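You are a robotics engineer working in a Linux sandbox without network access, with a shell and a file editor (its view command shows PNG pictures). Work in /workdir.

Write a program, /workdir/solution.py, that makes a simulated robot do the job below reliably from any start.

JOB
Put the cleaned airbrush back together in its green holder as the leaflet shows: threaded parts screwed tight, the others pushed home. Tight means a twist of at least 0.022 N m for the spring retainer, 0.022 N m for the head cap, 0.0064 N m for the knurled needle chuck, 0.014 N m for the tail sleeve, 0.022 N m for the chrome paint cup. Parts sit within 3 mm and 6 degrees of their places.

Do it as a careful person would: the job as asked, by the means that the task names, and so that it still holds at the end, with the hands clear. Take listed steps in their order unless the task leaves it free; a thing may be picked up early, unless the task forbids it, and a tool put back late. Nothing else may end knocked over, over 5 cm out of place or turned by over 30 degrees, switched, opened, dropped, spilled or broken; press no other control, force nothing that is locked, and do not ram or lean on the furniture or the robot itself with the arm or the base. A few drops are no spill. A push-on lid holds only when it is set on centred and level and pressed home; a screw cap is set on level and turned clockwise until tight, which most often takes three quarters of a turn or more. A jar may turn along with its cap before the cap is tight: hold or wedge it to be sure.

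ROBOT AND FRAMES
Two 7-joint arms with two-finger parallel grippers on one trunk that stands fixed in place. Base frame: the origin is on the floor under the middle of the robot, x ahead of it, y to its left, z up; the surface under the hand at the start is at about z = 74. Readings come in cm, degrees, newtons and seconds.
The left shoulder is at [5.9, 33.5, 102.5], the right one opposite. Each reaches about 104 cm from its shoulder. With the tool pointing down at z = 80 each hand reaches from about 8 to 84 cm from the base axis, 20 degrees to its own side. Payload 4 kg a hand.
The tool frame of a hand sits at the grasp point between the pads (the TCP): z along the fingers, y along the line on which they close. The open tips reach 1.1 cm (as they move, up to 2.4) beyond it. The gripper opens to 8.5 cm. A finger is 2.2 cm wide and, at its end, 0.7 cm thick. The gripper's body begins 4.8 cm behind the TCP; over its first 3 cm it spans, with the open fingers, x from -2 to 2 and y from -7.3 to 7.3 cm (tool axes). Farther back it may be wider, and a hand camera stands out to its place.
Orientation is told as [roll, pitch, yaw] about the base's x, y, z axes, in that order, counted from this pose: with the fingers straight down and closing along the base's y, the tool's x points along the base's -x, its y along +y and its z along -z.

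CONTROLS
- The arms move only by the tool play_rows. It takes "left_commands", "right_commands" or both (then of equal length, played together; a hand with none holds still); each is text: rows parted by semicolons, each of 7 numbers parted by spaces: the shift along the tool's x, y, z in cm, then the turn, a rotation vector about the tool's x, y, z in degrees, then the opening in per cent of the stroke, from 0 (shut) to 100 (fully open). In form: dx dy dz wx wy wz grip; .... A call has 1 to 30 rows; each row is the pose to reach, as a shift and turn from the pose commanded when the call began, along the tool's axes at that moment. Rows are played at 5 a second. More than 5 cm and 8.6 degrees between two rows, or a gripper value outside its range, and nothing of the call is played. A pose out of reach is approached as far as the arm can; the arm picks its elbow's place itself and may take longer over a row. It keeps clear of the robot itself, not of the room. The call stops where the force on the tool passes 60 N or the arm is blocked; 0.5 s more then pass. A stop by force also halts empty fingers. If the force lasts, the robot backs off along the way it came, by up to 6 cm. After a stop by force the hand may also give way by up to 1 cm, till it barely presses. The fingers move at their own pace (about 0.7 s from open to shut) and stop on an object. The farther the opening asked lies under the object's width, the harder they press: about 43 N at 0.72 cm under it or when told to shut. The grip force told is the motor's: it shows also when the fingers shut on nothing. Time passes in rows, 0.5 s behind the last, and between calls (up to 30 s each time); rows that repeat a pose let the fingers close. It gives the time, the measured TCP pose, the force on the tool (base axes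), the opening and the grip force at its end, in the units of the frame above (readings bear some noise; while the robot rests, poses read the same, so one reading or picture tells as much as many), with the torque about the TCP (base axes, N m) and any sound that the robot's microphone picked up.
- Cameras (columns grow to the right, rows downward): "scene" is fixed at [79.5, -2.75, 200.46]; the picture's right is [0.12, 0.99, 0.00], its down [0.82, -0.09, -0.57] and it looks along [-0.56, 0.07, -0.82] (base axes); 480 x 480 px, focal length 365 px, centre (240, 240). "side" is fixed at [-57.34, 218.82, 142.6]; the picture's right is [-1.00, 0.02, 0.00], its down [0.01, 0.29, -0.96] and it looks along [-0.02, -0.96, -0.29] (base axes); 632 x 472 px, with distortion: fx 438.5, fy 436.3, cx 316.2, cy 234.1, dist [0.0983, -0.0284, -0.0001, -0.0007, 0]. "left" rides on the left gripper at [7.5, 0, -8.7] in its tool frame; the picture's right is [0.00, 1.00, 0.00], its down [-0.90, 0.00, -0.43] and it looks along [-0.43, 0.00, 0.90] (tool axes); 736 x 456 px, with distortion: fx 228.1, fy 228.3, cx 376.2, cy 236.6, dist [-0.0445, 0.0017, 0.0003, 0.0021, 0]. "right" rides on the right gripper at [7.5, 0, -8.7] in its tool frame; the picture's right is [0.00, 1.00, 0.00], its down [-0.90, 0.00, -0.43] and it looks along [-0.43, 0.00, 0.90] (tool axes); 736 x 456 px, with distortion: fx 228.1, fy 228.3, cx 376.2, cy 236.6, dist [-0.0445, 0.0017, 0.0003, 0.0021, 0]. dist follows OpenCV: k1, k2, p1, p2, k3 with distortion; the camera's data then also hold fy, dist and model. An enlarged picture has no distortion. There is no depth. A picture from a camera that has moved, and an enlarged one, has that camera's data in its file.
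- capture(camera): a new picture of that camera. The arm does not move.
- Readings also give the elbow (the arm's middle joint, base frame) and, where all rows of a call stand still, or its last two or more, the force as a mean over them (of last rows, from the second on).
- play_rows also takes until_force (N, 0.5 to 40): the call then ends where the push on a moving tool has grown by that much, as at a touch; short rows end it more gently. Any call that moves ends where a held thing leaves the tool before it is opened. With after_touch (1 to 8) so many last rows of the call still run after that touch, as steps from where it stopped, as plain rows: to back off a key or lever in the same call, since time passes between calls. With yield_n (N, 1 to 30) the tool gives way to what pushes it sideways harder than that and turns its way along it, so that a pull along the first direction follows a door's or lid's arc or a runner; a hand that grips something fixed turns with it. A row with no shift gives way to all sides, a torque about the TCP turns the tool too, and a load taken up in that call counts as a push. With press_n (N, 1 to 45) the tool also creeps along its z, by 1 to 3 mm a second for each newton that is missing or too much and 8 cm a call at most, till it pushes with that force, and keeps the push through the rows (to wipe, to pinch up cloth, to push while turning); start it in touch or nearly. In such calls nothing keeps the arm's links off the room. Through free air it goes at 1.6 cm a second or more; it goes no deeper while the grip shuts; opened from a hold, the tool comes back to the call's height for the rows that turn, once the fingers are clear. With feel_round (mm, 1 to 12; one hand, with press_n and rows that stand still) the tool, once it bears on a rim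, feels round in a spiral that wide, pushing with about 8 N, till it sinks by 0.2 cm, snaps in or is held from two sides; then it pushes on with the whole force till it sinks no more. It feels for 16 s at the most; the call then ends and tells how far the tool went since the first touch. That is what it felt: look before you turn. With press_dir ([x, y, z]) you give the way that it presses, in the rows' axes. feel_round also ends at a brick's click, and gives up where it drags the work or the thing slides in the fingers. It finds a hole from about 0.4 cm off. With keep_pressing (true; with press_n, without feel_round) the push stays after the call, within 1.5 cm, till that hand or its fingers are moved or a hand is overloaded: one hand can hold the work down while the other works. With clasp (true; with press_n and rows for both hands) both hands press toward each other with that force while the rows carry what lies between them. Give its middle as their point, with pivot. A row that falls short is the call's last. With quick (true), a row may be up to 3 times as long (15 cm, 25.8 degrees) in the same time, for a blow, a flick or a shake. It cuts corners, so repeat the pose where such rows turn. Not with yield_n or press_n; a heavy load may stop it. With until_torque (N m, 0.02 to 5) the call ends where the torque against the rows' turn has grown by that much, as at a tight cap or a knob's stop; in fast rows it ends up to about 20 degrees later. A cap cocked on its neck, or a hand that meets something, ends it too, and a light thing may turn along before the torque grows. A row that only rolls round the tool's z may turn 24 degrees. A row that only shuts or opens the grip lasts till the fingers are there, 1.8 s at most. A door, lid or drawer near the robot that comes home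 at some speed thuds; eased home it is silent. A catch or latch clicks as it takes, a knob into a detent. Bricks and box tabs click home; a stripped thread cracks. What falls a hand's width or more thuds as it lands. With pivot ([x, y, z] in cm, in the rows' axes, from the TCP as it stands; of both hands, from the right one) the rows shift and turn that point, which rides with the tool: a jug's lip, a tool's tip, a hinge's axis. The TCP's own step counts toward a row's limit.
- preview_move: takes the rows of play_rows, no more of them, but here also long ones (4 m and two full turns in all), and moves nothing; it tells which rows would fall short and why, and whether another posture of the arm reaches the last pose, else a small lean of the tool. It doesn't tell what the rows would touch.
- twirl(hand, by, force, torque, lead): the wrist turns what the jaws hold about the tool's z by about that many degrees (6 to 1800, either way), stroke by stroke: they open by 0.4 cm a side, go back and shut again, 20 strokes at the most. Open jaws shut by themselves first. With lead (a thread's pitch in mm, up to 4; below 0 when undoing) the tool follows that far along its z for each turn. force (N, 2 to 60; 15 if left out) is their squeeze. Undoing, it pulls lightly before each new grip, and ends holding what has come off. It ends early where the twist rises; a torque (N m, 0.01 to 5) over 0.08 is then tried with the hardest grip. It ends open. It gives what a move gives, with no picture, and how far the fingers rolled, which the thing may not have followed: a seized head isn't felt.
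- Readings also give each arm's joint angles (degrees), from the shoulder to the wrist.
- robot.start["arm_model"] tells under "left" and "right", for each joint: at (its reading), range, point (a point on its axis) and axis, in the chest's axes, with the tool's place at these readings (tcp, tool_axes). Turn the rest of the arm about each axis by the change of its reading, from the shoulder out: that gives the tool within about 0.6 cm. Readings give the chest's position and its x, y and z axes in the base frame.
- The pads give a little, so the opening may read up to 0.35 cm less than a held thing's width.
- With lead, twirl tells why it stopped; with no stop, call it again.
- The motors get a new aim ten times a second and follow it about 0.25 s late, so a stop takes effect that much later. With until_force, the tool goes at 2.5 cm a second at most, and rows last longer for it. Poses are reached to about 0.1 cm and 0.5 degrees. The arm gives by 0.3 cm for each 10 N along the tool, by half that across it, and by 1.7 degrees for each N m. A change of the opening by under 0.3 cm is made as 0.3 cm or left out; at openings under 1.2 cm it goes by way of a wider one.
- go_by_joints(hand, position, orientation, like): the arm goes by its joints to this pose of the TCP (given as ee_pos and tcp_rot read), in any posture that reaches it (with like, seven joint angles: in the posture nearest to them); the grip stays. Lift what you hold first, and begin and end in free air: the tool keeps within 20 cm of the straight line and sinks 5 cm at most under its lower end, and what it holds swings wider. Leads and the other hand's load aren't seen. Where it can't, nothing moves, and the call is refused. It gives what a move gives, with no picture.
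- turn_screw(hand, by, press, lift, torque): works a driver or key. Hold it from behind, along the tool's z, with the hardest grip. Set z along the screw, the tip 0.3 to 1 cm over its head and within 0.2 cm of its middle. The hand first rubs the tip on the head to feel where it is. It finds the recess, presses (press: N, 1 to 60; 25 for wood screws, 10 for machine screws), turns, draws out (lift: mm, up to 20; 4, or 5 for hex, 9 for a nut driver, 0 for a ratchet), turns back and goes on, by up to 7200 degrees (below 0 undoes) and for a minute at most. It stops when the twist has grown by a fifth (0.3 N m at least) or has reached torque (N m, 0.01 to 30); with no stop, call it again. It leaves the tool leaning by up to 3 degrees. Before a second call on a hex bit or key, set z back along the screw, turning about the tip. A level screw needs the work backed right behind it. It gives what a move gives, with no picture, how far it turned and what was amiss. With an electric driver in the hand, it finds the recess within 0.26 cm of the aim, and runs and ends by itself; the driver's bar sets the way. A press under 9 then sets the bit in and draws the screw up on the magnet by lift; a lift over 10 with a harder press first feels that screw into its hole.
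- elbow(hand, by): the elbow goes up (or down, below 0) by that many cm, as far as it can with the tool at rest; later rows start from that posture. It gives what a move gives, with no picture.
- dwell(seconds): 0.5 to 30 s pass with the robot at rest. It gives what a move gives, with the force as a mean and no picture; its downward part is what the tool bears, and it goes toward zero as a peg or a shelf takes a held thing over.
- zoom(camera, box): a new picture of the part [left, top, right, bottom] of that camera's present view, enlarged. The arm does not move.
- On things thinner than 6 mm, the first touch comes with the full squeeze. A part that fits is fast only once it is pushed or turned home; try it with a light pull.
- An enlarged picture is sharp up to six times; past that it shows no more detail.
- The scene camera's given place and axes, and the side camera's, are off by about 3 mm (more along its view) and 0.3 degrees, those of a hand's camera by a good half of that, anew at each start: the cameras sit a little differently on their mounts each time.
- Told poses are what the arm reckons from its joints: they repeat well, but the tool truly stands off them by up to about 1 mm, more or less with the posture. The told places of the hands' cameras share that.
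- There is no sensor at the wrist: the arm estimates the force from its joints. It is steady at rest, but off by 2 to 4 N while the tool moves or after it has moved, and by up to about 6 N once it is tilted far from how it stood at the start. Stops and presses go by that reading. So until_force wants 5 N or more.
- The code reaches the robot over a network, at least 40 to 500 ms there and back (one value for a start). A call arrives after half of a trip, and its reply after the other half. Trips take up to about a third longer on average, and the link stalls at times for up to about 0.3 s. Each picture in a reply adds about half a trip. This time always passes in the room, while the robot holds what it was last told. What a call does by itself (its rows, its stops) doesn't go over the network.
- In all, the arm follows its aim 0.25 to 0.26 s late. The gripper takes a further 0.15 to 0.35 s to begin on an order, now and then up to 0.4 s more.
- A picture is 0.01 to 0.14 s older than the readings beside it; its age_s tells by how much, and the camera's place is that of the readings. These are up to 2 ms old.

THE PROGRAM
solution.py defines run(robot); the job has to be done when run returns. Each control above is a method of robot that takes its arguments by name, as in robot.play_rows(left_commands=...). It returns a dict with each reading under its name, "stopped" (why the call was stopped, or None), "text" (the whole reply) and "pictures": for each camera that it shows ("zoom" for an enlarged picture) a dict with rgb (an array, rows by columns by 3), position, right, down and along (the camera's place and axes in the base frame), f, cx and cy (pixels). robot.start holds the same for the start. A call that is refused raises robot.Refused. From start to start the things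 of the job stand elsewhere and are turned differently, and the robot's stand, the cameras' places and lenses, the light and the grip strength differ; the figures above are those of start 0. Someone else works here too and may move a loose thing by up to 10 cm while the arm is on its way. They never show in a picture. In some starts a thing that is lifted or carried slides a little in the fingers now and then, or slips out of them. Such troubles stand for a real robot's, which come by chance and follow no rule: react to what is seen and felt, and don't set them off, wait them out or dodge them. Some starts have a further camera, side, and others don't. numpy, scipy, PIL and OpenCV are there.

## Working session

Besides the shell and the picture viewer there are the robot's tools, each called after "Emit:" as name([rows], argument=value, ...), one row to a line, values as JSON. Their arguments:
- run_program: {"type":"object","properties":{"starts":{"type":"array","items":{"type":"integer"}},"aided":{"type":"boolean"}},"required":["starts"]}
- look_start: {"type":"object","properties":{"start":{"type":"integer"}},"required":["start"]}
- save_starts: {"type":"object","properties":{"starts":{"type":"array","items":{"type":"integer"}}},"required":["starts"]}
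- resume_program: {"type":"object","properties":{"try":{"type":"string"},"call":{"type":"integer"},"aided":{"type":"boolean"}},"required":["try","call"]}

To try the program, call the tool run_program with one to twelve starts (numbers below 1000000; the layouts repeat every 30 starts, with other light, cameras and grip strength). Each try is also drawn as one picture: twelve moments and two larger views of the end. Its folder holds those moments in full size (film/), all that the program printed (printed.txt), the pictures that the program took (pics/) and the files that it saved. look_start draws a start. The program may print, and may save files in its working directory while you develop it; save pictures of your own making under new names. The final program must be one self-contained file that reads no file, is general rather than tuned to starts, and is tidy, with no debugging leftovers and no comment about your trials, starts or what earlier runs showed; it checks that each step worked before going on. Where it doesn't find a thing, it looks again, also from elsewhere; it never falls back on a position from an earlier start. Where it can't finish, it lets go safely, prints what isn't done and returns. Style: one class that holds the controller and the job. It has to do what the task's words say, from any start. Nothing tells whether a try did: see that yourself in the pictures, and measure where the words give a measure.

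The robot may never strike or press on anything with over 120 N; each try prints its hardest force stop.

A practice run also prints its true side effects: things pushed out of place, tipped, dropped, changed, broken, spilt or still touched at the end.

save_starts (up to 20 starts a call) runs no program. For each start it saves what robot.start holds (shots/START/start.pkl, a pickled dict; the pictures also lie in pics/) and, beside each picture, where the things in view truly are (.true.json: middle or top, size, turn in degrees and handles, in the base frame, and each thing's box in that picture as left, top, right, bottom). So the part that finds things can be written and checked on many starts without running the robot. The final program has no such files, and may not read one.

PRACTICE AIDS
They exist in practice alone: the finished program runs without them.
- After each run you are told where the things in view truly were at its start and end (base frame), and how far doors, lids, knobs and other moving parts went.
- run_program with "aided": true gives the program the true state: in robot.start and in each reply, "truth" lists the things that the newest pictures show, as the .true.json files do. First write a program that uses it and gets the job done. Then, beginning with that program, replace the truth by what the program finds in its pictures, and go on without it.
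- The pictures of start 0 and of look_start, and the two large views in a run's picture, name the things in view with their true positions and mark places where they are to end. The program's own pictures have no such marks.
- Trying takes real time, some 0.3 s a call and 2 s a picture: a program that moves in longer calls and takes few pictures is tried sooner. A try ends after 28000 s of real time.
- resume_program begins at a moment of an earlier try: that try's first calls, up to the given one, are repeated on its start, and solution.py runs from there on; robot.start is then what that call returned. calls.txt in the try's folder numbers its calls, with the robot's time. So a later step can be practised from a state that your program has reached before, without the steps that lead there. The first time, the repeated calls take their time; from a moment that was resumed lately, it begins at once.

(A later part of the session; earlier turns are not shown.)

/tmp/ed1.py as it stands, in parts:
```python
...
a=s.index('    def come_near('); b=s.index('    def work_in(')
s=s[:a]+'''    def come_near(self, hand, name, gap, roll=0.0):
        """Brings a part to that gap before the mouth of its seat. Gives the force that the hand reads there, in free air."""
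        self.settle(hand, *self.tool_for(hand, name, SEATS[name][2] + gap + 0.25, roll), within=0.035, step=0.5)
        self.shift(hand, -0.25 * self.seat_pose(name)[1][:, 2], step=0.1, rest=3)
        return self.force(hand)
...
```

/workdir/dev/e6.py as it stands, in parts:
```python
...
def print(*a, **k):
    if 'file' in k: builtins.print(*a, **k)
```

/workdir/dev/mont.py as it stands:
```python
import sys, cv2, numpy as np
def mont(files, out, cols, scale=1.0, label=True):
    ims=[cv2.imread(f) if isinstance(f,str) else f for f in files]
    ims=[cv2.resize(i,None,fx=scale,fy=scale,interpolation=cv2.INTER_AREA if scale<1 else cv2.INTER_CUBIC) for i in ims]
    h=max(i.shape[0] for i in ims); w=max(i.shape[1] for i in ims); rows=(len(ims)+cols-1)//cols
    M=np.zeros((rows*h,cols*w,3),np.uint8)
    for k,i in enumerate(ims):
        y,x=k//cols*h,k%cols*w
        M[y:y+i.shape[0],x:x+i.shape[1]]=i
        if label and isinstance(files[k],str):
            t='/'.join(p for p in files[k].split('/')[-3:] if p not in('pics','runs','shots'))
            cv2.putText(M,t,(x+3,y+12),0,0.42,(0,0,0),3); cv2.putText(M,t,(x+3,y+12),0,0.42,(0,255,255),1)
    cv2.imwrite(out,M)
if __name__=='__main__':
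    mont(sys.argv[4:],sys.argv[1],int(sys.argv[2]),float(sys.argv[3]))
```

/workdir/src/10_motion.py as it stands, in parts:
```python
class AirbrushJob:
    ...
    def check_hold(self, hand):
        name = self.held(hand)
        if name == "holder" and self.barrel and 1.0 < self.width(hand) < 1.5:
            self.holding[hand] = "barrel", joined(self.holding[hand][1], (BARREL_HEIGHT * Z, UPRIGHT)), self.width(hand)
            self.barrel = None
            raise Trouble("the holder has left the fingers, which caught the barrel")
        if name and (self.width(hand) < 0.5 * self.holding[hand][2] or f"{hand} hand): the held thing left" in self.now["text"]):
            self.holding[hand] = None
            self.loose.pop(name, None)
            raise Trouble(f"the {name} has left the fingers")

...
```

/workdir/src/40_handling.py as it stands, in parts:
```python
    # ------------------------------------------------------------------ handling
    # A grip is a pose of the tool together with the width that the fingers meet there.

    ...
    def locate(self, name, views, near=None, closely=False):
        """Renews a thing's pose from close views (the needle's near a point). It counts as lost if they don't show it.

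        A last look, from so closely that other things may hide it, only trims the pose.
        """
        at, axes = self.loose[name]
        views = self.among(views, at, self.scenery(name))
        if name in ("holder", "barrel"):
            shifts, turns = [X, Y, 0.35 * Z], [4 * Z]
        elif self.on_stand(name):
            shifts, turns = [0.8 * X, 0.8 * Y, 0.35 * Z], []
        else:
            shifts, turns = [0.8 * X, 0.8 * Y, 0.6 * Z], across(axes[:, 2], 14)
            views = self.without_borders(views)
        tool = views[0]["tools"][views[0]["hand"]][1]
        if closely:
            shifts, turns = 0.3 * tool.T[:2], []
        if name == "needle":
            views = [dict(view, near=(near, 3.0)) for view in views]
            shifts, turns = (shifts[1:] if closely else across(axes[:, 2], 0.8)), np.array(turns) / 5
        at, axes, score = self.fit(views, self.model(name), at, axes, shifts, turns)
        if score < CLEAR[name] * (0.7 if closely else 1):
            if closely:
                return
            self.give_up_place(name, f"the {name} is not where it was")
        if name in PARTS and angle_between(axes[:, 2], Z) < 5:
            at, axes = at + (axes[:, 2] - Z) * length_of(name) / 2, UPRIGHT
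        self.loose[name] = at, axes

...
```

```bash
cd /workdir; for d in $(ls -d runs/059_start* | sort -V); do echo "== $d $(tail -1 $d/log.txt | cut -c1-60)"; grep -h "TROUBLE\|GAVE UP\|DROP\|RECOVERED\|Error" $d/log.txt | sed 's/^ *//; s/TROUBLE //; s/ \[.[a-z_]*.[],].*//; s/the fingers meet/meet/; s/is not where it was/NWIW/; s/ has left the fingers/ left/; s/the //g; s/  */ /g' | grep -v "#[0-9]* [a-z]* left$" | cut -c1-60 | tr '\n' '|'; echo; done
```

```text
== runs/059_start0 #1369 == state end real 3501 cpu 468 sim 2176 [11.1, 14.8, 1
#147 barrel doesn't go into holder|#211 DROP trigger near [-11.7 9.01 8.77]|#278 trigger NWIW|#343 trigger NWIW|#399 not to be found: trigger|#453 not to be found: trigger|#507 not to be found: trigger|#507 GAVE UP trigger|#531 DROP tube near [-11.84 5.26 7.12]|#592 tube had to be moved first|#612 meet 0.00 cm on tube, not 0.46|#612 meet 0.00 cm on tube, not 0.46|#672 RECOVERED tube 141|#676 DROP tube path [-7.44 -0.68 18.19]|#726 RECOVERED tube 50|#732 DROP tube line [-11.95 4.01 7.13]|#792 meet 0.76 cm on tube, not 0.46|#813 meet 0.76 cm on tube, not 0.46|#835 meet 0.76 cm on tube, not 0.46|#854 meet 0.76 cm on tube, not 0.46|#874 meet 0.76 cm on tube, not 0.46|#876 GAVE UP tube|#903 DROP spring near [-12.07 3.7 7.13]|#962 RECOVERED spring 59|#966 DROP spring path [-2.07 -3.96 18.2 ]|#985 spring NWIW|#1021 hands can't pass spring|#1023 hands can't pass spring|#1094 RECOVERED spring 128|#1125 DROP chuck line [-12.14 0.79 7.16]|#1157 RECOVERED chuck 32|#1164 DROP chuck line [-12.16 0.84 7.14]|#1215 chuck had to be moved first|#1235 hands can't pass chuck|#1237 hands can't pass chuck|#1280 chuck had to be moved first|#1324 RECOVERED chuck 160|#1328 DROP chuck path [ -2.95 -14.71 18.17]|#1348 chuck NWIW|#1369 SystemError('time is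 up')|#1369 RESULTS ['trigger FAILED', 'tube:141', 'tube:50', 'tub|
== runs/059_start2 #1272 == state end real 3501 cpu 703 sim 1826 [16.91, 3.01, 
#142 DROP trigger path [-10.99 2.61 15.55]|#207 trigger NWIW|#263 not to be found: trigger|#317 not to be found: trigger|#371 not to be found: trigger|#425 no hand can move trigger|#425 GAVE UP trigger|#449 DROP spring line [-12.3 2.3 7.08]|#470 spring NWIW|#517 spring NWIW|#587 spring NWIW|#648 no hand can move spring|#696 meet something at spring|#698 GAVE UP spring|#723 DROP retainer path [-10.38 -9.11 18.11]|#783 RECOVERED retainer 60|#789 DROP retainer near [-12.04 2.99 7.14]|#858 retainer NWIW|#923 retainer NWIW|#979 not to be found: retainer|#1042 retainer NWIW|#1098 not to be found: retainer|#1098 GAVE UP retainer|#1120 DROP tube path [-10.88 2.34 18.11]|#1184 RECOVERED tube 64|#1190 DROP tube line [-12.15 3.47 7.2 ]|#1249 RECOVERED tube 59|#1253 DROP tube path [-6.6 -1.65 18.04]|#1272 SystemError('time is up')|#1272 RESULTS ['trigger FAILED', 'spring FAILED', 'retainer:|
== runs/059_start6 #1318 == state end real 3501 cpu 355 sim 2533 [19.91, 4.1, 1
#224 DROP retainer line [-12.19 2.19 7.1 ]|#264 retainer had to be moved first|#314 RECOVERED retainer 90|#318 DROP retainer path [-11.86 -1.11 18.13]|#379 RECOVERED retainer 61|#385 DROP retainer line [-12.43 2.14 7.16]|#425 retainer had to be moved first|#470 RECOVERED retainer 85|#500 DROP tube path [-11.53 3.14 18.08]|#561 RECOVERED tube 61|#567 DROP tube line [-12.3 3.89 7.15]|#636 tube NWIW|#683 tube NWIW|#712 tube NWIW|#759 tube NWIW|#788 tube NWIW|#790 GAVE UP tube|#812 DROP tail path [ 3.8 -14.57 18.14]|#848 tail had to be moved first|#891 RECOVERED tail 79|#895 DROP tail path [ 3.67 -14.17 18.08]|#931 tail had to be moved first|#978 RECOVERED tail 83|#982 DROP tail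 path [-12.36 0.47 18.1 ]|#1018 tail had to be moved first|#1061 RECOVERED tail 79|#1065 DROP tail path [-5.37 -6.04 18.13]|#1121 RECOVERED tail 56|#1125 DROP tail path [ 3.64 -14.3 18.05]|#1163 tail had to be moved first|#1208 RECOVERED tail 83|#1212 DROP tail path [-10.88 -0.99 18.08]|#1265 RECOVERED tail 53|#1269 DROP tail path [-4.21 -7.08 18.02]|#1318 SystemError('time is up')|#1318 RESULTS ['retainer:90', 'retainer:61', 'retainer:85', |
== runs/059_start7 #946 == state end real 3029 cpu 385 sim 1903 [13.29, 16.21, 
#236 DROP cap line [-10.94 16.97 7.07]|#259 meet something at cap|#278 meet something at cap|#297 meet something at cap|#318 meet something at cap|#349 meet something at cap|#351 GAVE UP cap|#379 cup had to be moved first|#454 DROP cup path [-10.91 9.98 14.83]|#538 right hand can't reach its aim|#542 right hand can't reach its aim|#546 right hand can't reach its aim|#550 right hand can't reach its aim|#554 right hand can't reach its aim|#556 GAVE UP cup|#577 DROP trigger path [ -9.49 -10.96 15.58]|#673 RECOVERED trigger 96|#679 DROP trigger path [-11.24 3.42 15.58]|#744 trigger NWIW|#806 trigger had to be moved first|#816 trigger NWIW|#881 trigger NWIW|#944 trigger NWIW|#946 GAVE UP trigger|
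== runs/059_start8 #1137 == state end real 3502 cpu 435 sim 2017 [12.09, 14.2, 
#207 DROP nozzle path [-6.69 9.29 18.13]|#277 nozzle had to be moved first|#325 meet 0.00 cm on nozzle, not 0.44|#325 meet 0.00 cm on nozzle, not 0.44|#357 meet 0.00 cm on nozzle, not 0.44|#357 meet 0.00 cm on nozzle, not 0.44|#427 RECOVERED nozzle 220|#550 DROP cap path [-6.15 13.62 18.13]|#590 stopped in row 5 (left hand): arm was blocked (hand on |#609 stopped in row 5 (left hand): arm was blocked (hand on |#628 stopped in row 5 (left hand): arm was blocked (hand on |#695 RECOVERED cap 145|#701 DROP cap near [-11.53 15.44 7.21]|#749 cap had to be moved first|#798 RECOVERED cap 97|#815 cup NWIW|#870 DROP cup line [-11.75 10.99 10.53]|#918 cup NWIW|#981 left hand can't reach its aim|#985 left hand can't reach its aim|#989 left hand can't reach its aim|#993 left hand can't reach its aim|#993 GAVE UP cup|#1003 lid NWIW|#1033 DROP lid line [-11.7 11.01 13.47]|#1090 no hand can move lid|#1137 SystemError('time is up')|#1137 RESULTS ['nozzle:220', 'nozzle fitted', 'cap:145', 'ca|
== runs/059_start9 #967 == state end real 2896 cpu 457 sim 1765 [6.2, 17.81, 14
#185 DROP needle line [-12.24 2.28 7.15]|#208 needle NWIW|#235 meet something at needle|#264 needle NWIW|#293 needle NWIW|#322 needle NWIW|#324 GAVE UP needle|#348 DROP chuck line [-12.46 0.73 7.16]|#381 meet 0.00 cm on chuck, not 0.88|#381 meet 0.00 cm on chuck, not 0.88|#463 RECOVERED chuck 115|#469 DROP chuck line [-12.21 0.77 7.17]|#520 chuck NWIW|#586 chuck had to be moved first|#632 RECOVERED chuck 163|#664 DROP spring near [-12.07 3.55 7.17]|#742 spring NWIW|#794 spring NWIW|#847 spring NWIW|#900 spring NWIW|#965 spring NWIW|#967 GAVE UP spring|
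== runs/059_start10 #1269 == state end real 3502 cpu 562 sim 2104 [10.59, 16.28,
#215 DROP chuck line [-12.38 0.77 7.14]|#317 RECOVERED chuck 102|#321 DROP chuck path [-9.58 -4.11 18.1 ]|#347 meet 0.00 cm on chuck, not 0.88|#347 meet 0.00 cm on chuck, not 0.88|#394 chuck NWIW|#483 chuck NWIW|#578 chuck NWIW|#644 no hand can move chuck|#646 GAVE UP chuck|#667 DROP needle path [-10.31 0.49 18.14]|#711 meet 0.00 cm on needle, not 0.14|#711 meet 0.00 cm on needle, not 0.14|#753 meet 0.00 cm on needle, not 0.14|#753 meet 0.00 cm on needle, not 0.14|#801 meet 0.00 cm on needle, not 0.14|#801 meet 0.00 cm on needle, not 0.14|#828 left hand can't reach its aim|#832 left hand can't reach its aim|#832 GAVE UP needle|#861 DROP retainer near [-12.32 3.32 7.14]|#910 retainer had to be moved first|#953 RECOVERED retainer 92|#957 DROP retainer path [-9.43 -3.38 18.16]|#1011 RECOVERED retainer 54|#1017 DROP retainer near [-12.34 3.33 7.16]|#1086 retainer NWIW|#1151 retainer NWIW|#1207 not to be found: retainer|#1261 not to be found: retainer|#1269 SystemError('time is up')|#1269 RESULTS ['chuck:102', 'chuck FAILED', 'needle FAILED',|
== runs/059_start11 #1148 == state end real 3502 cpu 483 sim 2123 [30.61, 37.61,
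#164 DROP trigger line [-11.73 9.02 10.08]|#222 not to be found: trigger|#276 not to be found: trigger|#330 not to be found: trigger|#384 not to be found: trigger|#438 not to be found: trigger|#438 GAVE UP trigger|#460 DROP tail path [ 2.87 -13.66 18.09]|#496 tail had to be moved first|#535 RECOVERED tail 75|#541 DROP tail near [-12.11 1.96 7.14]|#589 tail had to be moved first|#634 RECOVERED tail 93|#666 DROP needle line [-12.06 2.26 7.17]|#718 meet 0.00 cm on needle, not 0.14|#718 meet 0.00 cm on needle, not 0.14|#766 meet 0.00 cm on needle, not 0.14|#766 meet 0.00 cm on needle, not 0.14|#795 needle NWIW|#848 needle NWIW|#906 needle NWIW|#908 GAVE UP needle|#930 DROP nozzle line [-11.2 15.6 7.14]|#996 nozzle had to be moved first|#1041 meet 0.48 cm on nozzle, not 0.74|#1066 meet 0.48 cm on nozzle, not 0.74|#1100 nozzle NWIW|#1148 SystemError('time is up')|#1148 RESULTS ['trigger FAILED', 'tail:75', 'tail:93', 'need|
== runs/059_start14 #841 == state end real 3501 cpu 688 sim 1640 [5.1, 19.0, 142
#279 no hand can move cup|#305 no hand can move cup|#357 no hand can move cup|#411 no hand can move cup|#465 not to be found: cup|#465 GAVE UP cup|#487 DROP lid near [-11.57 11.11 11.92]|#535 lid NWIW|#600 lid NWIW|#665 lid NWIW|#721 no hand can move lid|#775 not to be found: lid|#775 GAVE UP lid|#799 DROP cap path [-6.14 13.61 18.12]|#841 SystemError('time is up')|#841 RESULTS ['nozzle fitted', 'cup FAILED', 'lid FAILED', "|
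== runs/059_start15 #484 == state end real 1932 cpu 450 sim 908 [20.69, 34.42, 1
#101 DROP barrel path [-7.92 -0.83 17.64]|#125 RECOVERED barrel 24|#130 DROP barrel path [ 6.88 0.03 14.11]|#189 not to be found: barrel|#243 not to be found: barrel|#297 not to be found: barrel|#388 barrel NWIW|#482 barrel NWIW|
== runs/059_start17 #897 == state end real 3500 cpu 581 sim 2020 [13.72, -2.52, 
#154 DROP nozzle line [-11.25 15.61 7.07]|#202 nozzle had to be moved first|#260 RECOVERED nozzle 106|#266 DROP nozzle line [-11.25 15.66 7.18]|#306 meet 1.00 cm on nozzle, not 1.81|#323 meet 1.00 cm on nozzle, not 1.81|#341 meet 0.00 cm on nozzle, not 1.81|#341 meet 0.00 cm on nozzle, not 1.81|#395 meet 0.97 cm on nozzle, not 1.81|#405 nozzle NWIW|#407 GAVE UP nozzle|#433 DROP lid near [-11.53 11.37 12.06]|#499 lid NWIW|#564 lid NWIW|#620 not to be found: lid|#674 not to be found: lid|#728 not to be found: lid|#728 GAVE UP lid|#751 cup had to be moved first|#831 DROP cup path [-8.3 3.86 14.8 ]|#897 SystemError('time is up')|#897 RESULTS ['nozzle:106', 'nozzle FAILED', 'lid FAILED', "|
== runs/059_start19 #426 == state end real 1820 cpu 442 sim 806 [14.6, 14.31, 13
#129 DROP barrel path [ 6.98 0.03 14.13]|#197 barrel NWIW|#262 barrel NWIW|#318 not to be found: barrel|#372 not to be found: barrel|#426 not to be found: barrel|
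```

```bash
cd /workdir && L() { awk -v a=$2 -v b=$3 '{s=$0; sub(/^ */,"",s); n=substr(s,2)+0; if(n>=a&&n<=b) print s}' runs/059_start$1/log.txt | grep -v "== state" | cut -c1-${4:-150}; }; declare -f L > /tmp/L.sh; L 14 0 465 | grep -i "cup\|nozzle.*short\|heard" | head -30; echo; L 0 125 160 | grep -v "^#[0-9]* [lr] " | head -30; cat dev/sm.py | head -30; ls runs/059_start14/pics | wc -l; ls runs/059_start14/pics | tail -3
```

```text
#18 find cup lid barrel holder
#30 -> cup s0.67 [38.94 17.45 76.03] t70.0 h323.2 true [39.0, 17.4, 76.0] y142 t69
#274 >> heard: snap
#279 fit_part cup
#279 take cup
#279 pick_up cup
#279 put_elsewhere cup
#279 TROUBLE no hand can move the cup ['put_elsewhere', 'carry', 'give_up_place']
#285 find cup
#293 -> cup s0.66 [38.97 17.41 76.03] t70.1 h322.9 true [39.0, 17.3, 76.0] y142 t69
#305 fit_part cup
#305 take cup
#305 pick_up cup
#305 put_elsewhere cup
#305 TROUBLE no hand can move the cup ['put_elsewhere', 'carry', 'give_up_place']
#305 find cup
#309 -> cup s0.61 [38.9  17.12 76.03] t69.0 h321.3 true [39.0, 17.3, 76.0] y142 t69
#327 -> cup s0.38 [39.34 16.73 76.02] t74.0 h309.7 true [39.0, 17.3, 76.0] y142 t69
#331 -> cup s0.26 [26.68 14.81 76.03] t71.9 h269.3 true [39.0, 17.3, 76.0] y142 t69
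#345 -> cup s0.67 [38.98 17.38 76.03] t69.9 h322.7 true [39.0, 17.3, 76.0] y142 t69
#347 -> cup s0.30 [28.92  9.05 77.48] t73.5 h3.8 true [39.0, 17.3, 76.0] y142 t69
#357 fit_part cup
#357 take cup
#357 pick_up cup
#357 put_elsewhere cup
#357 TROUBLE no hand can move the cup ['put_elsewhere', 'carry', 'give_up_place']
#357 find cup
#363 -> cup s0.66 [38.99 17.39 76.03] t69.8 h322.8 true [39.0, 17.3, 76.0] y142 t69
#381 -> cup s0.35 [38.73 17.36 76.32] t94.1 h315.7 true [39.0, 17.3, 76.0] y142 t69
#391 -> cup s0.28 [26.99 15.32 77.48] t73.2 h268.2 true [39.0, 17.3, 76.0] y142 t69

#127 locate barrel
#127 fit31 locate s0.58 by [ 0.03 -0.03  0.03] [-0.  -0.  -0.8] 1.1s
#127 -> [33.25 -6.47 75.58] t90.0 h90.1 true [32.7, -6.8, 75.5] y0 t89
#131 locate barrel
#131 fit32 locate s0.57 by [-0.11  0.01  0.06] [0. 0. 0.] 0.1s
#131 -> [33.14 -6.46 75.64] t90.0 h90.1 true [32.7, -6.8, 75.5] y0 t89
#132 squeeze right barrel 7.6
#133 -> r [34.16, -6.44, 76.77] F [0.4 3.7 0.5] w 7.59 43 [0.0, 29.8, 0.2] [ 47.  53.  26.  94. 145. -70.  -4.]
#140 locate holder
#140 fit33 locate s0.55 by [-0.01 -0.14 -0.3 ] [-0.   0.  -0.2] 2.6s
#140 -> [48.95 -6.66 78.24] t0.0 h179.8 true [49.0, -6.5, 78.5] y0 t0
#140 fit34 agreeing s0.61 by [0.08 0.16 0.46] [0. 0. 0.] 0.4s
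#140 fit35 agreeing s0.68 by [-0.06 -0.   -0.02] [0. 0. 0.] 0.3s
#140 measure_held right
#140 fit36 measure_held s0.52 by [ 0.37 -0.    0.04] [-0.  -3.2 -0. ] 0.8s
#140 fit37 measure_held s0.52 by [0.37 0.   0.04] [ 0.  -2.9 -0. ] 1.4s
#140 -> in hand [-0.21 -0.82  1.  ] [-0.84 -0.   -0.55] [48.14 -6.56 84.65] t3.3 h179.9 true [48.4, -6.3, 84.7] y-81 t90
#147 TROUBLE the barrel doesn't go into the holder ['seat_barrel']
#147  l [41.91, 17.53, 105.92] F [-1.6 -1.  -0.4] w 2.92 0 [0.0, 0.1, 0.0] [ 79.  26.  83.  93. 154. -85.   6.]
#147  r [48.24, -7.7, 83.57] F [1.6 2.  0.2] w 7.59 42 [-0.3, -57.1, 90.0] [ -7.  50.  -9. 112. 106. -53. 156.]
#147 recover
#149 set_up
#149 seat_barrel
#154 locate holder
#154 fit38 locate s0.54 by [-0.01  0.01  0.  ] [ 0.  -0.   0.1] 2.5s
#154 -> [48.94 -6.65 78.24] t0.0 h179.9 true [49.0, -6.5, 78.5] y0 t0
#154 fit39 agreeing s0.67 by [0.09 0.18 0.44] [0. 0. 0.] 0.4s
#154 fit40 agreeing s0.68 by [-0.05 -0.   -0.02] [0. 0. 0.] 0.2s
#154 measure_held right
#154 fit41 measure_held s0.49 by [-0.03  0.    0.06] [-0.   0.2 -0. ] 0.7s
exec(open('/workdir/dev/off.py').read())
ims = []
for x in sys.argv[1:]:
    run, n = x.split(':')
    V, model, at, axes, a, k, r = loadfit(run + '/../' + run + '/../' + run if 0 else run, n) if 0 else (lambda t: ([dict(v, rgb=cv2.imdecode(v['rgb'], 1)) for v in t[0]], *t[1:]))(pickle.loads(zlib.decompress(open(f'runs/{run}/fit{n}.pkz', 'rb').read())))
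    for im in show(V, model, *r[:2]): cv2.putText(im, f'{run[4:]} {n} s{r[2]:.2f}', (4, 14), 0, .5, (0, 255, 255)); ims.append(im)
mont(ims, 'v/a.png', min(4, len(ims)))
964
897_zoom.png
898_zoom.json
898_zoom.png
```

```bash
cd /workdir && source /tmp/L.sh; F() { echo "== $1 $2"; L $1 $3 $4 | grep -e "-> $2 s\|TROUBLE" -e "-> \[.*true" | sed 's/TROUBLE \(.\{30\}\).*/T \1/; s/  */ /g; s/-> //' | awk '/ true /{t=$0; sub(/.* true /,"",t); sub(/ true .*/,""); if(t!=lt){print $0 " TRUE " t; lt=t} else print; next} {print}' | awk '!/ s0\.[0-2]/' | head -${5:-9} | tr '\n' '|'; echo; }; declare -f F >> /tmp/L.sh; F 0 trigger 211 400; F 2 trigger 142 425; F 7 trigger 679 944 14; F 2 spring 449 696 14; F 9 spring 664 850; F 2 retainer 789 1000; F 10 retainer 1017 1200;  F 6 tube 567 712; F 0 tube 732 813; F 10 chuck 321 644 14; F 9 chuck 348 586 14
```

```text
== 0 trigger
#221 trigger s0.41 [43.19 1.58 75.34] t76.1 h175.3 TRUE [43.3, 1.6, 75.4] y-90 t78|#239 trigger s0.31 [42.61 1.91 75.34] t69.4 h262.6|#257 trigger s0.42 [43.16 1.51 75.34] t72.4 h172.1|#278 T the trigger is not where it wa|#286 trigger s0.44 [43.07 1.33 75.34] t74.2 h172.2|#304 trigger s0.33 [42.64 1.61 75.34] t67.8 h264.8|#322 trigger s0.42 [43.19 1.74 75.34] t76.3 h182.3|#343 T the trigger is not where it wa|#351 trigger s0.43 [43.19 1.54 75.34] t76.6 h174.8|
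== 2 trigger
#150 trigger s0.35 [30.09 -4.83 75. ] t166.8 h76.6 TRUE [30.0, -4.1, 75.0] y58 t180|#168 trigger s0.33 [30.43 -4.1 74.44] t73.8 h247.8|#186 trigger s0.37 [29.9 -4.22 75. ] t178.3 h213.8|#207 T the trigger is not where it wa|#215 trigger s0.30 [30.12 -4.98 75. ] t170.1 h2.8|#233 trigger s0.32 [30.4 -4.12 74.44] t74.4 h251.3|#251 trigger s0.33 [29.89 -4.15 75. ] t172.0 h276.6|#263 T not to be found: trigger ['fin|#287 trigger s0.32 [30.42 -4.11 74.44] t72.0 h248.4|
== 7 trigger
#687 trigger s0.41 [30.68 -6.8 76.8 ] t79.2 h281.5 TRUE [30.7, -8.3, 77.5] y139 t0|#691 trigger s0.33 [30.43 -9.43 75.9 ] t167.8 h214.5|#695 trigger s0.32 [26.52 5.42 74.44] t88.4 h112.4|#705 trigger s0.33 [30.58 -6.55 76.8 ] t77.8 h288.7|#723 trigger s0.45 [30.9 -7.83 77.36] t172.6 h122.2|#731 trigger s0.44 [30.69 -7.26 76.8 ] t61.5 h288.6|#735 trigger s0.42 [42.83 17.59 75.9 ] t171.7 h79.3|#744 T the trigger is not where it wa|#752 trigger s0.38 [30.71 -6.8 76.8 ] t78.8 h281.2|#754 trigger s0.33 [30.45 -9.45 75.9 ] t169.1 h219.7|#760 trigger s0.33 [26.54 5.43 74.44] t86.4 h112.7|#770 trigger s0.57 [30.85 -7.34 76.8 ] t39.6 h267.5|#791 [30.95 -7.94 77.69] t26.5 h275.8|#795 [30.95 -7.94 77.69] t26.5 h275.8|
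== 2 spring
#461 spring s0.55 [29.82 -4.13 74.41] t111.8 h98.6 TRUE [34.0, -5.0, 75.3] y176 t90|#470 T the spring is not where it was|#478 spring s0.43 [29.8 -4.09 74.41] t104.9 h275.2|#480 spring s0.43 [34.19 -5.69 75.6 ] t4.6 h14.4|#482 spring s0.32 [31.74 -0.89 74.41] t93.3 h180.4|#484 spring s0.37 [38.01 -0.81 75.31] t96.0 h0.3|#486 spring s0.34 [35.61 2.03 76.77] t84.6 h188.3|#488 spring s0.37 [35.61 1.96 76.77] t83.9 h185.3|#496 spring s0.49 [30. -4.38 74.41] t88.0 h31.9|#498 spring s0.39 [34.13 -5.78 75.6 ] t170.8 h89.9|#500 spring s0.41 [31.67 -0.96 74.41] t93.7 h11.8|#502 spring s0.34 [35.48 2.29 76.77] t85.3 h188.2|#506 spring s0.37 [35.45 2.34 76.77] t84.0 h15.6|#517 T the spring is not where it was|
== 9 spring
#676 spring s0.42 [39.71 -0.92 75.31] t92.5 h105.7 TRUE [39.9, -0.9, 75.3] y-165 t90|#678 spring s0.44 [43.13 1.22 75.31] t87.8 h175.3|#680 spring s0.32 [40.75 3.96 76.77] t90.2 h193.1|#682 spring s0.39 [36.91 1.21 74.41] t66.4 h0.8|#684 spring s0.40 [36.85 1.17 74.41] t87.4 h183.0|#686 spring s0.34 [30. -4.16 74.41] t92.2 h321.5|#688 spring s0.33 [40.08 2.57 76.77] t85.2 h282.4|#694 spring s0.43 [39.74 -0.97 75.31] t94.0 h286.0|#696 spring s0.42 [36.84 1.33 74.41] t96.4 h354.6|
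== 2 retainer
#801 retainer s0.39 [31.56 -5.83 74.83] t167.7 h159.5 TRUE [31.7, -2.0, 74.7] y43 t120|#805 retainer s0.32 [31.65 -5.73 74.83] t7.4 h309.2|#819 retainer s0.35 [30.26 -4.77 74.61] t112.1 h355.3|#821 retainer s0.33 [30.06 -3.73 74.83] t37.0 h30.0|#823 retainer s0.36 [31.6 -5.94 74.83] t165.8 h130.9|#858 T the retainer is not where it w|#866 retainer s0.33 [31.52 -5.81 74.83] t166.1 h169.4|#870 retainer s0.35 [31.56 -5.86 74.83] t168.3 h163.8|#884 retainer s0.35 [30.23 -4.98 74.61] t112.5 h354.6|
== 10 retainer
#1029 retainer s0.35 [28.72 0.62 75.73] t15.2 h35.8 TRUE [28.9, 0.4, 75.6] y-151 t120|#1031 retainer s0.36 [ 27.12 -11.42 74.83] t170.4 h224.7|#1049 retainer s0.35 [ 27.04 -11.52 74.83] t174.7 h176.9|#1065 retainer s0.35 [29.25 -0.39 75.73] t178.2 h209.8|#1086 T the retainer is not where it w|#1094 retainer s0.37 [ 27.15 -11.53 74.83] t11.8 h64.2|#1096 retainer s0.34 [28.83 0.32 75.51] t96.8 h134.0|#1112 retainer s0.35 [ 27. -11.51 74.83] t174.5 h170.0|#1114 retainer s0.33 [28.97 -0.31 75.73] t160.6 h170.5|
== 6 tube
#579 tube s0.34 [39.55 10.31 76.71] t87.2 h80.3 TRUE [37.0, 6.6, 75.2] y176 t93|#581 tube s0.39 [36.78 6.29 75.25] t95.8 h268.4|#597 tube s0.33 [39.23 10.07 76.71] t94.2 h91.8|#601 tube s0.33 [36.71 6.28 75.25] t97.1 h268.2|#615 tube s0.35 [37.81 10.8 76.71] t86.0 h286.6|#617 tube s0.38 [39.77 7.97 75.25] t87.1 h175.9|#619 tube s0.42 [37.08 6.61 75.25] t93.7 h268.2|#627 tube s0.47 [61.03 34.17 75.25] t81.8 h265.4|#636 T the tube is not where it was [|
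== 0 tube
#744 tube s0.44 [29.8 -5.2 75.25] t102.8 h263.6 TRUE [29.5, -5.0, 76.0] y-169 t115|#746 tube s0.41 [29.87 -5.15 75.25] t92.6 h270.2|#750 tube s0.31 [31.83 -3.46 75.25] t93.6 h359.4|#752 tube s0.30 [36.28 4.59 77.1 ] t9.5 h99.8|#754 tube s0.30 [36.21 2.94 77.1 ] t30.8 h262.8|#768 tube s0.31 [32.44 -0.25 76.71] t95.5 h271.5|#774 tube s0.42 [ 18.96 -26.67 74.35] t94.1 h268.2|#783 [29.46 -4.95 75.97] t115.9 h268.5|#787 [29.46 -4.95 75.97] t115.9 h268.5 TRUE [29.5, -5.0, 76.0] y-168 t115|
== 10 chuck
#331 chuck s0.54 [ 26.56 -11.31 74.44] t89.0 h41.4 TRUE [26.6, -11.0, 74.4] y141 t90|#340 [ 26.39 -11.32 74.38] t66.9 h51.6|#344 [ 26.43 -11.07 74.38] t66.9 h51.6|#347 T the fingers meet 0.00 cm on th|#347 T the fingers meet 0.00 cm on th|#355 chuck s0.50 [ 26.88 -11.35 74.44] t93.2 h42.2 TRUE [26.9, -11.1, 74.4] y142 t90|#357 chuck s0.31 [27.03 1.2 74.44] t66.5 h338.4|#359 chuck s0.35 [33.39 1.44 75.34] t116.6 h262.9|#361 chuck s0.32 [30.93 2.7 76.8 ] t76.6 h186.5|#373 chuck s0.53 [ 26.86 -11.32 74.44] t85.7 h42.0|#377 chuck s0.36 [25.84 1.78 74.44] t71.8 h273.8|#385 chuck s0.32 [35.61 10.12 75.34] t82.5 h249.5|#394 T the chuck is not where it was |#402 chuck s0.54 [ 26.89 -11.36 74.44] t89.6 h57.7|
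== 9 chuck
#360 chuck s0.56 [40.81 -3.91 75.34] t87.7 h9.1 TRUE [41.0, -3.7, 75.3] y80 t90|#369 [41.11 -3.61 75.15] t82.3 h356.1|#373 [41.2 -3.66 75.15] t82.3 h356.1|#381 T the fingers meet 0.00 cm on th|#381 T the fingers meet 0.00 cm on th|#389 chuck s0.56 [41.05 -3.92 75.34] t89.2 h6.5 TRUE [41.2, -3.7, 75.3] y77 t90|#395 chuck s0.34 [40.97 2.89 76.8 ] t85.9 h176.3|#407 chuck s0.50 [41.03 -4.07 75.34] t87.4 h179.7|#411 chuck s0.38 [35.85 2.16 74.6 ] t28.4 h314.0|#415 chuck s0.33 [30.13 -9.13 74.44] t92.6 h8.2|#428 [41.22 -3.77 75.02] t66.6 h357.9|#432 [41.26 -3.64 75.02] t66.6 h357.9|#453 [49.89 -2.3 90.28] t107.4 h275.7 TRUE [50.0, -2.3, 90.1] y25 t68|#457 [49.89 -2.3 90.27] t107.4 h275.7|
```

```bash
cd /workdir && source /tmp/L.sh; for a in "0 270 278" "9 730 742" "10 338 344" "9 367 373" "6 675 683" "2 200 207" "9 200 208" "10 700 711"; do set -- $a; echo $1 $(L $1 $2 $3 | grep "fit[0-9]* locate" | cut -c1-70); done; cat dev/off.py
```

```text
0 #278 fit50 locate s0.33 by [0.26 0.25 0.46] [ 0.7 -6.2 4.9] 2.5s
9 #742 fit69 locate s0.21 by [-0.06 -0.18 0.78] [ -1.4 -16.5 -0.1] 2.2
10 #340 fit51 locate s0.46 by [-0.07 -0.05 -0.29] [ 14.5 -16.9 9.6] 1.6 #344 fit52 locate s0.32 by [0.05 0.25 0. ] [0. 0. 0.] 0.3s
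9 #369 fit52 locate s0.43 by [ 0.3 0.43 -0.25] [ 1.3 -5.4 -12.9] 1.6 #373 fit53 locate s0.47 by [ 0.09 -0.05 0. ] [0. 0. 0.] 0.3s
6 #683 fit70 locate s0.20 by [ 0.04 -0.75 -0.08] [-14.7 0.5 -1.5] 1.8
2 #207 fit41 locate s0.29 by [ 0.03 0.13 -0.48] [-3.2 -3.2 0.1] 1.5s
9 #208 fit45 locate s0.38 by [ 0.9 -0.01 -1.21] [ 1.1 -0. 1.2] 1.8s
10 #701 fit67 locate s0.93 by [ 0.05 -0. 0. ] [0. 0. 0.] 0.3s
import glob, os, sys
os.chdir('/workdir'); sys.path.insert(0, 'dev')
exec(''.join(open(f).read() for f in sorted(glob.glob('src/[0-8]*.py')) + ['dev/consts.py', 'dev/dbg.py']))
from mont import mont
J = Dev(types.SimpleNamespace(start=pickle.load(open('shots/0/start.pkl', 'rb'))))
def load(f):
    v, T, P = pickle.load(open(f + '.pkl', 'rb'))
    if 'place' not in v: v = J.as_view('left', v); T = {t['name']: t for t in T}
    return v, T, P
def ray(v, px): return unit(v['axes'] @ np.r_[(np.array(px, float) - v['centre']) / v['focal'], 1])
def circles(v, base, axis, prof, scale=2, box=None, col=(0, 0, 255)):
    im = cv2.resize(v['rgb'][:, :, ::-1], None, fx=scale, fy=scale, interpolation=cv2.INTER_CUBIC); A = frame(axis, [0.3, 0.5, 0.81])
    t = np.radians(np.arange(0, 360, 10))
    for h, r in prof:
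        for p in J.project(v, np.array(base) + A[:, 2] * h + r * (np.outer(np.cos(t), A[:, 0]) + np.outer(np.sin(t), A[:, 1]))):
            cv2.circle(im, tuple(int(round((x + .5) * scale - .5)) for x in p), 1, col, -1)
    return im if box is None else im[box[1] * scale:box[3] * scale, box[0] * scale:box[2] * scale]
def rect(v, base, axis, h0, h1, r=1.0, ppc=200, grid=0.5):
    """picture laid on the plane through the axis that faces the camera; axis runs to the right"""
    axis = unit(axis); base = np.array(base, float); side = unit(np.cross(axis, v['place'] - base))
    hs = np.arange(h0, h1, 1 / ppc); rs = np.arange(-r, r, 1 / ppc)
    P = base + hs[None, :, None] * axis + rs[:, None, None] * side
    im = cv2.remap(v['rgb'][:, :, ::-1], J.project(v, P).astype(np.float32), None, cv2.INTER_CUBIC)
    for h in np.arange(np.ceil(h0 / .1) * .1, h1, .1):
        big = abs(h / grid - round(h / grid)) < 1e-3; x = int((h - h0) * ppc)
        cv2.line(im, (x, 0), (x, 14 if big else 6), (0, 255, 255)); cv2.line(im, (x, len(rs)), (x, len(rs) - (14 if big else 6)), (0, 255, 255))
        if big:
            cv2.putText(im, '%.1f' % h, (x - 10, 26), 0, .4, (0, 255, 255))
            for q in np.arange(-np.floor(r / .1) * .1, r, .1): cv2.circle(im, (x, int((q + r) * ppc)), 2 if abs(q / .5 - round(q / .5)) < 1e-3 else 1, (0, 0, 255), -1)
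    return im
def overlay(v, model, scale=2, around=None, size=(360, 360), pixels=5):
    im = cv2.resize(v['rgb'][:, :, ::-1], None, fx=scale, fy=scale, interpolation=cv2.INTER_CUBIC)
    pts, ang = J.drawing(v, model + v.get('hiding', []), pixels); sp = (J.project(v, pts) + .5) * scale - .5
    for p in sp: cv2.circle(im, tuple(int(round(x)) for x in p), 1, (0, 0, 255), -1)
    c = (sp.min(0) + sp.max(0)) / 2 if around is None else (J.project(v, around) + .5) * scale
    return cv2.getRectSubPix(im, size, tuple(map(float, c))) if size else im
def tru(T, name): return [t for n, t in T.items() if name in n][0]
def loadfit(run, n):
    V, model, at, axes, a, k, r = pickle.loads(zlib.decompress(open(f'runs/{run}/fit{n}.pkz', 'rb').read()))
    return [dict(v, rgb=cv2.imdecode(v['rgb'], 1)) for v in V], model, at, axes, a, k, r
def show(V, model, at, axes, size=380):
    out = []
    for v in V:
        pts, _ = J.drawing(v, placed(model, at, axes), 6); sp = J.project(v, pts if len(pts) else at[None]); span = max(np.ptp(sp, axis=0).max() * 1.3, 130); sc = size / span; c = (sp.min(0) + sp.max(0)) / 2
        M = np.array([[sc, 0, size / 2 - c[0] * sc], [0, sc, size / 2 - c[1] * sc]]); im = cv2.warpAffine(v['rgb'][:, :, ::-1], M, (size, size), flags=cv2.INTER_CUBIC if sc > 1 else cv2.INTER_AREA)
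        for p in J.project(v, J.drawing(v, placed(model, at, axes), 7 / sc)[0]): cv2.circle(im, tuple(int(round(x)) for x in M @ [*p, 1]), 1, (0, 0, 255), -1)
        out.append(im)
    return out
```

```bash
cd /workdir && python3 dev/sm.py 059_start0:50 059_start9:69 059_start10:51 059_start9:52 059_start6:70 059_start2:41 && python3 -c "
from PIL import Image; im=Image.open('v/a.png'); print(im.size)"
```

```text
(1520, 1140)
```

View /workdir/v/a.png

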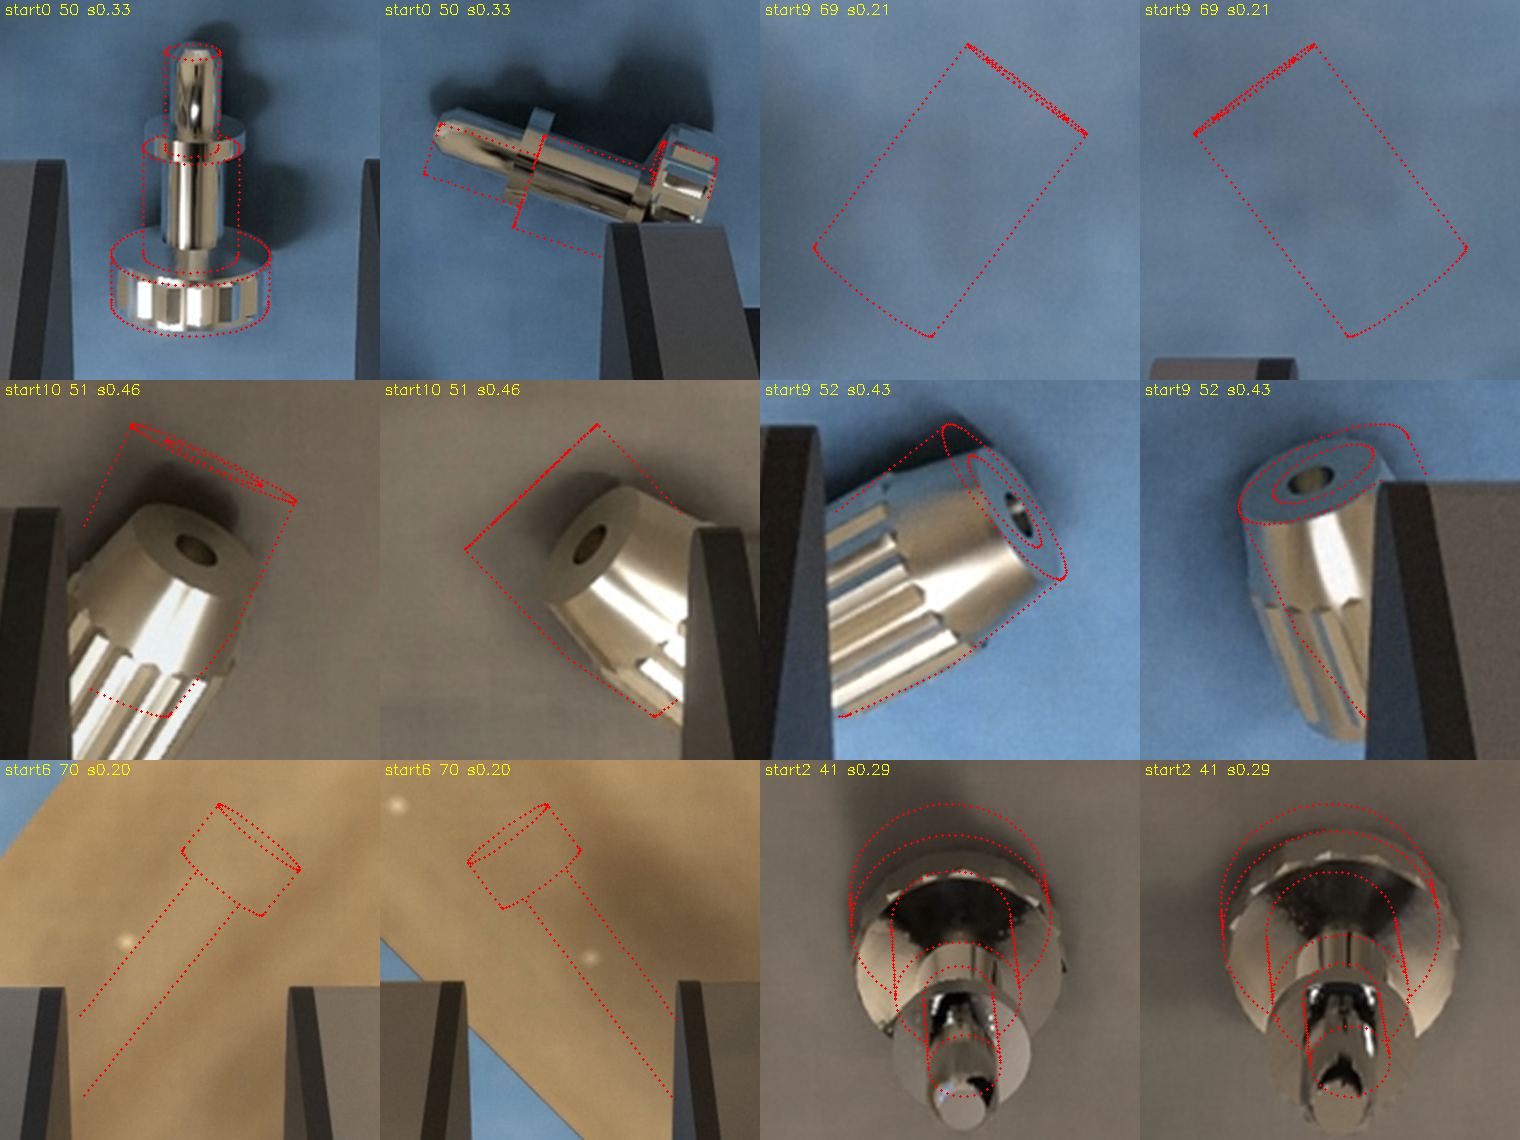

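```bash
cd /workdir && source /tmp/L.sh; L 11 666 795 170 | grep -v "recognise\|none at\|s0\.[0-3]\|recover\|set_up\|move_holder\|fit_part\|take \|pick_up" | head -42; grep -n "" runs/059_start11/calls.txt | sed -n '713,719p' | cut -c1-330
```

```text
#666 DROP needle line [-12.06   2.26   7.17]
#670 find needle
#678 -> needle s0.45 [40.85  5.01 76.43] t90.0 h270.0 true [37.9, -6.7, 75.0] y175 t90
#680 -> needle s0.44 [40.83  4.97 76.43] t90.0 h90.2 true [37.9, -6.7, 75.0] y175 t90
#682 -> needle s0.44 [40.82  6.39 76.43] t90.0 h89.7 true [37.9, -6.7, 75.0] y175 t90
#684 -> needle s0.46 [ 60.53 -16.48  74.97] t90.0 h89.7 true [37.9, -6.7, 75.0] y175 t90
#686 -> needle s0.46 [38.4  -3.76 74.97] t90.0 h85.0 true [37.9, -6.7, 75.0] y175 t90
#688 -> needle s0.41 [41.    6.07 76.43] t90.0 h89.0 true [37.9, -6.7, 75.0] y175 t90
#691 grasp left needle
#699 locate needle
#699 fit61 locate s0.91 by [-0.29  0.03  0.01] [-0.3  0.   0.1] 1.9s
#699 -> [38.1  -3.74 74.94] t90.3 h85.1 true [37.9, -6.7, 75.0] y175 t90
#708 locate needle
#708 fit62 locate s0.80 by [ 0.04 -0.    0.  ] [0. 0. 0.] 0.3s
#708 -> [38.14 -3.74 74.94] t90.3 h85.1 true [37.9, -6.7, 75.0] y175 t90
#716 squeeze left needle 0.14
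#718 TROUBLE the fingers meet 0.00 cm on the needle, not 0.14 ['squeeze']
#718  l [38.05, -5.64, 77.42] F [ 0.8 -0.4  0.1] w 1.49 0 [0.2, 0.1, -94.5] [ 70.  48.  32.  95. 147. -46.  71.]
#718  r [49.64, -43.24, 105.85] F [-0.1  0.8 -0.6] w 1.49 0 [0.0, 0.0, 0.1] [ 27.  28.  64.  82. 155. -86.  37.]
#718 TROUBLE the fingers meet 0.00 cm on the needle, not 0.14 ['grasp', 'give_up_place']
#718  l [38.05, -5.64, 77.42] F [ 0.8 -0.4  0.1] w 1.49 0 [0.2, 0.1, -94.5] [ 70.  48.  32.  95. 147. -46.  71.]
#718  r [49.64, -43.24, 105.85] F [-0.1  0.8 -0.6] w 1.49 0 [0.0, 0.0, 0.1] [ 27.  28.  64.  82. 155. -86.  37.]
#720 find needle
#726 -> needle s0.46 [40.88  5.02 76.43] t90.0 h269.9 true [38.0, -6.7, 75.0] y-5 t90
#728 -> needle s0.44 [40.89  4.98 76.43] t90.0 h90.0 true [38.0, -6.7, 75.0] y-5 t90
#730 -> needle s0.43 [40.89  6.11 76.43] t90.0 h89.8 true [38.0, -6.7, 75.0] y-5 t90
#732 -> needle s0.46 [ 60.57 -16.49  74.97] t90.0 h89.8 true [38.0, -6.7, 75.0] y-5 t90
#734 -> needle s0.56 [38.08 -6.09 74.97] t90.0 h85.2 true [38.0, -6.7, 75.0] y-5 t90
#736 -> needle s0.64 [38.32 -6.53 74.97] t90.0 h265.1 true [38.0, -6.7, 75.0] y-5 t90
#738 -> needle s0.40 [41.01  5.84 76.43] t90.0 h88.4 true [38.0, -6.7, 75.0] y-5 t90
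#739 grasp left needle
#747 locate needle
#747 fit63 locate s0.97 by [-0.3   0.03 -0.02] [-0.1  0.   0.1] 1.9s
#747 -> [38.03 -6.5  74.95] t89.9 h265.2 true [38.0, -6.7, 75.0] y-5 t90
#756 locate needle
#756 fit64 locate s0.95 by [ 0.04 -0.    0.  ] [0. 0. 0.] 0.4s
#756 -> [38.07 -6.51 74.95] t89.9 h265.2 true [38.0, -6.7, 75.0] y-5 t90
#764 squeeze left needle 0.14
#766 TROUBLE the fingers meet 0.00 cm on the needle, not 0.14 ['squeeze']
#766  l [38.23, -4.43, 77.43] F [ 0.   0.2 -0.9] w 1.49 0 [0.2, 0.2, -95.1] [ 69.  48.  32.  97. 147. -45.  73.]
#766  r [49.68, -43.22, 105.85] F [-0.4 -0.1  0.1] w 1.49 0 [0.0, 0.0, 0.2] [ 26.  27.  64.  82. 156. -85.  37.]
#766 TROUBLE the fingers meet 0.00 cm on the needle, not 0.14 ['grasp', 'give_up_place']
713:713 1264.0 s play_rows
714:714 1265.4 s play_rows
715:715 1267.7 s play_rows
716:716 1268.8 s play_rows
717:717 1270.8 s play_rows
718:718 1272.2 s play_rows
719:719 1275.2 s play_rows
```

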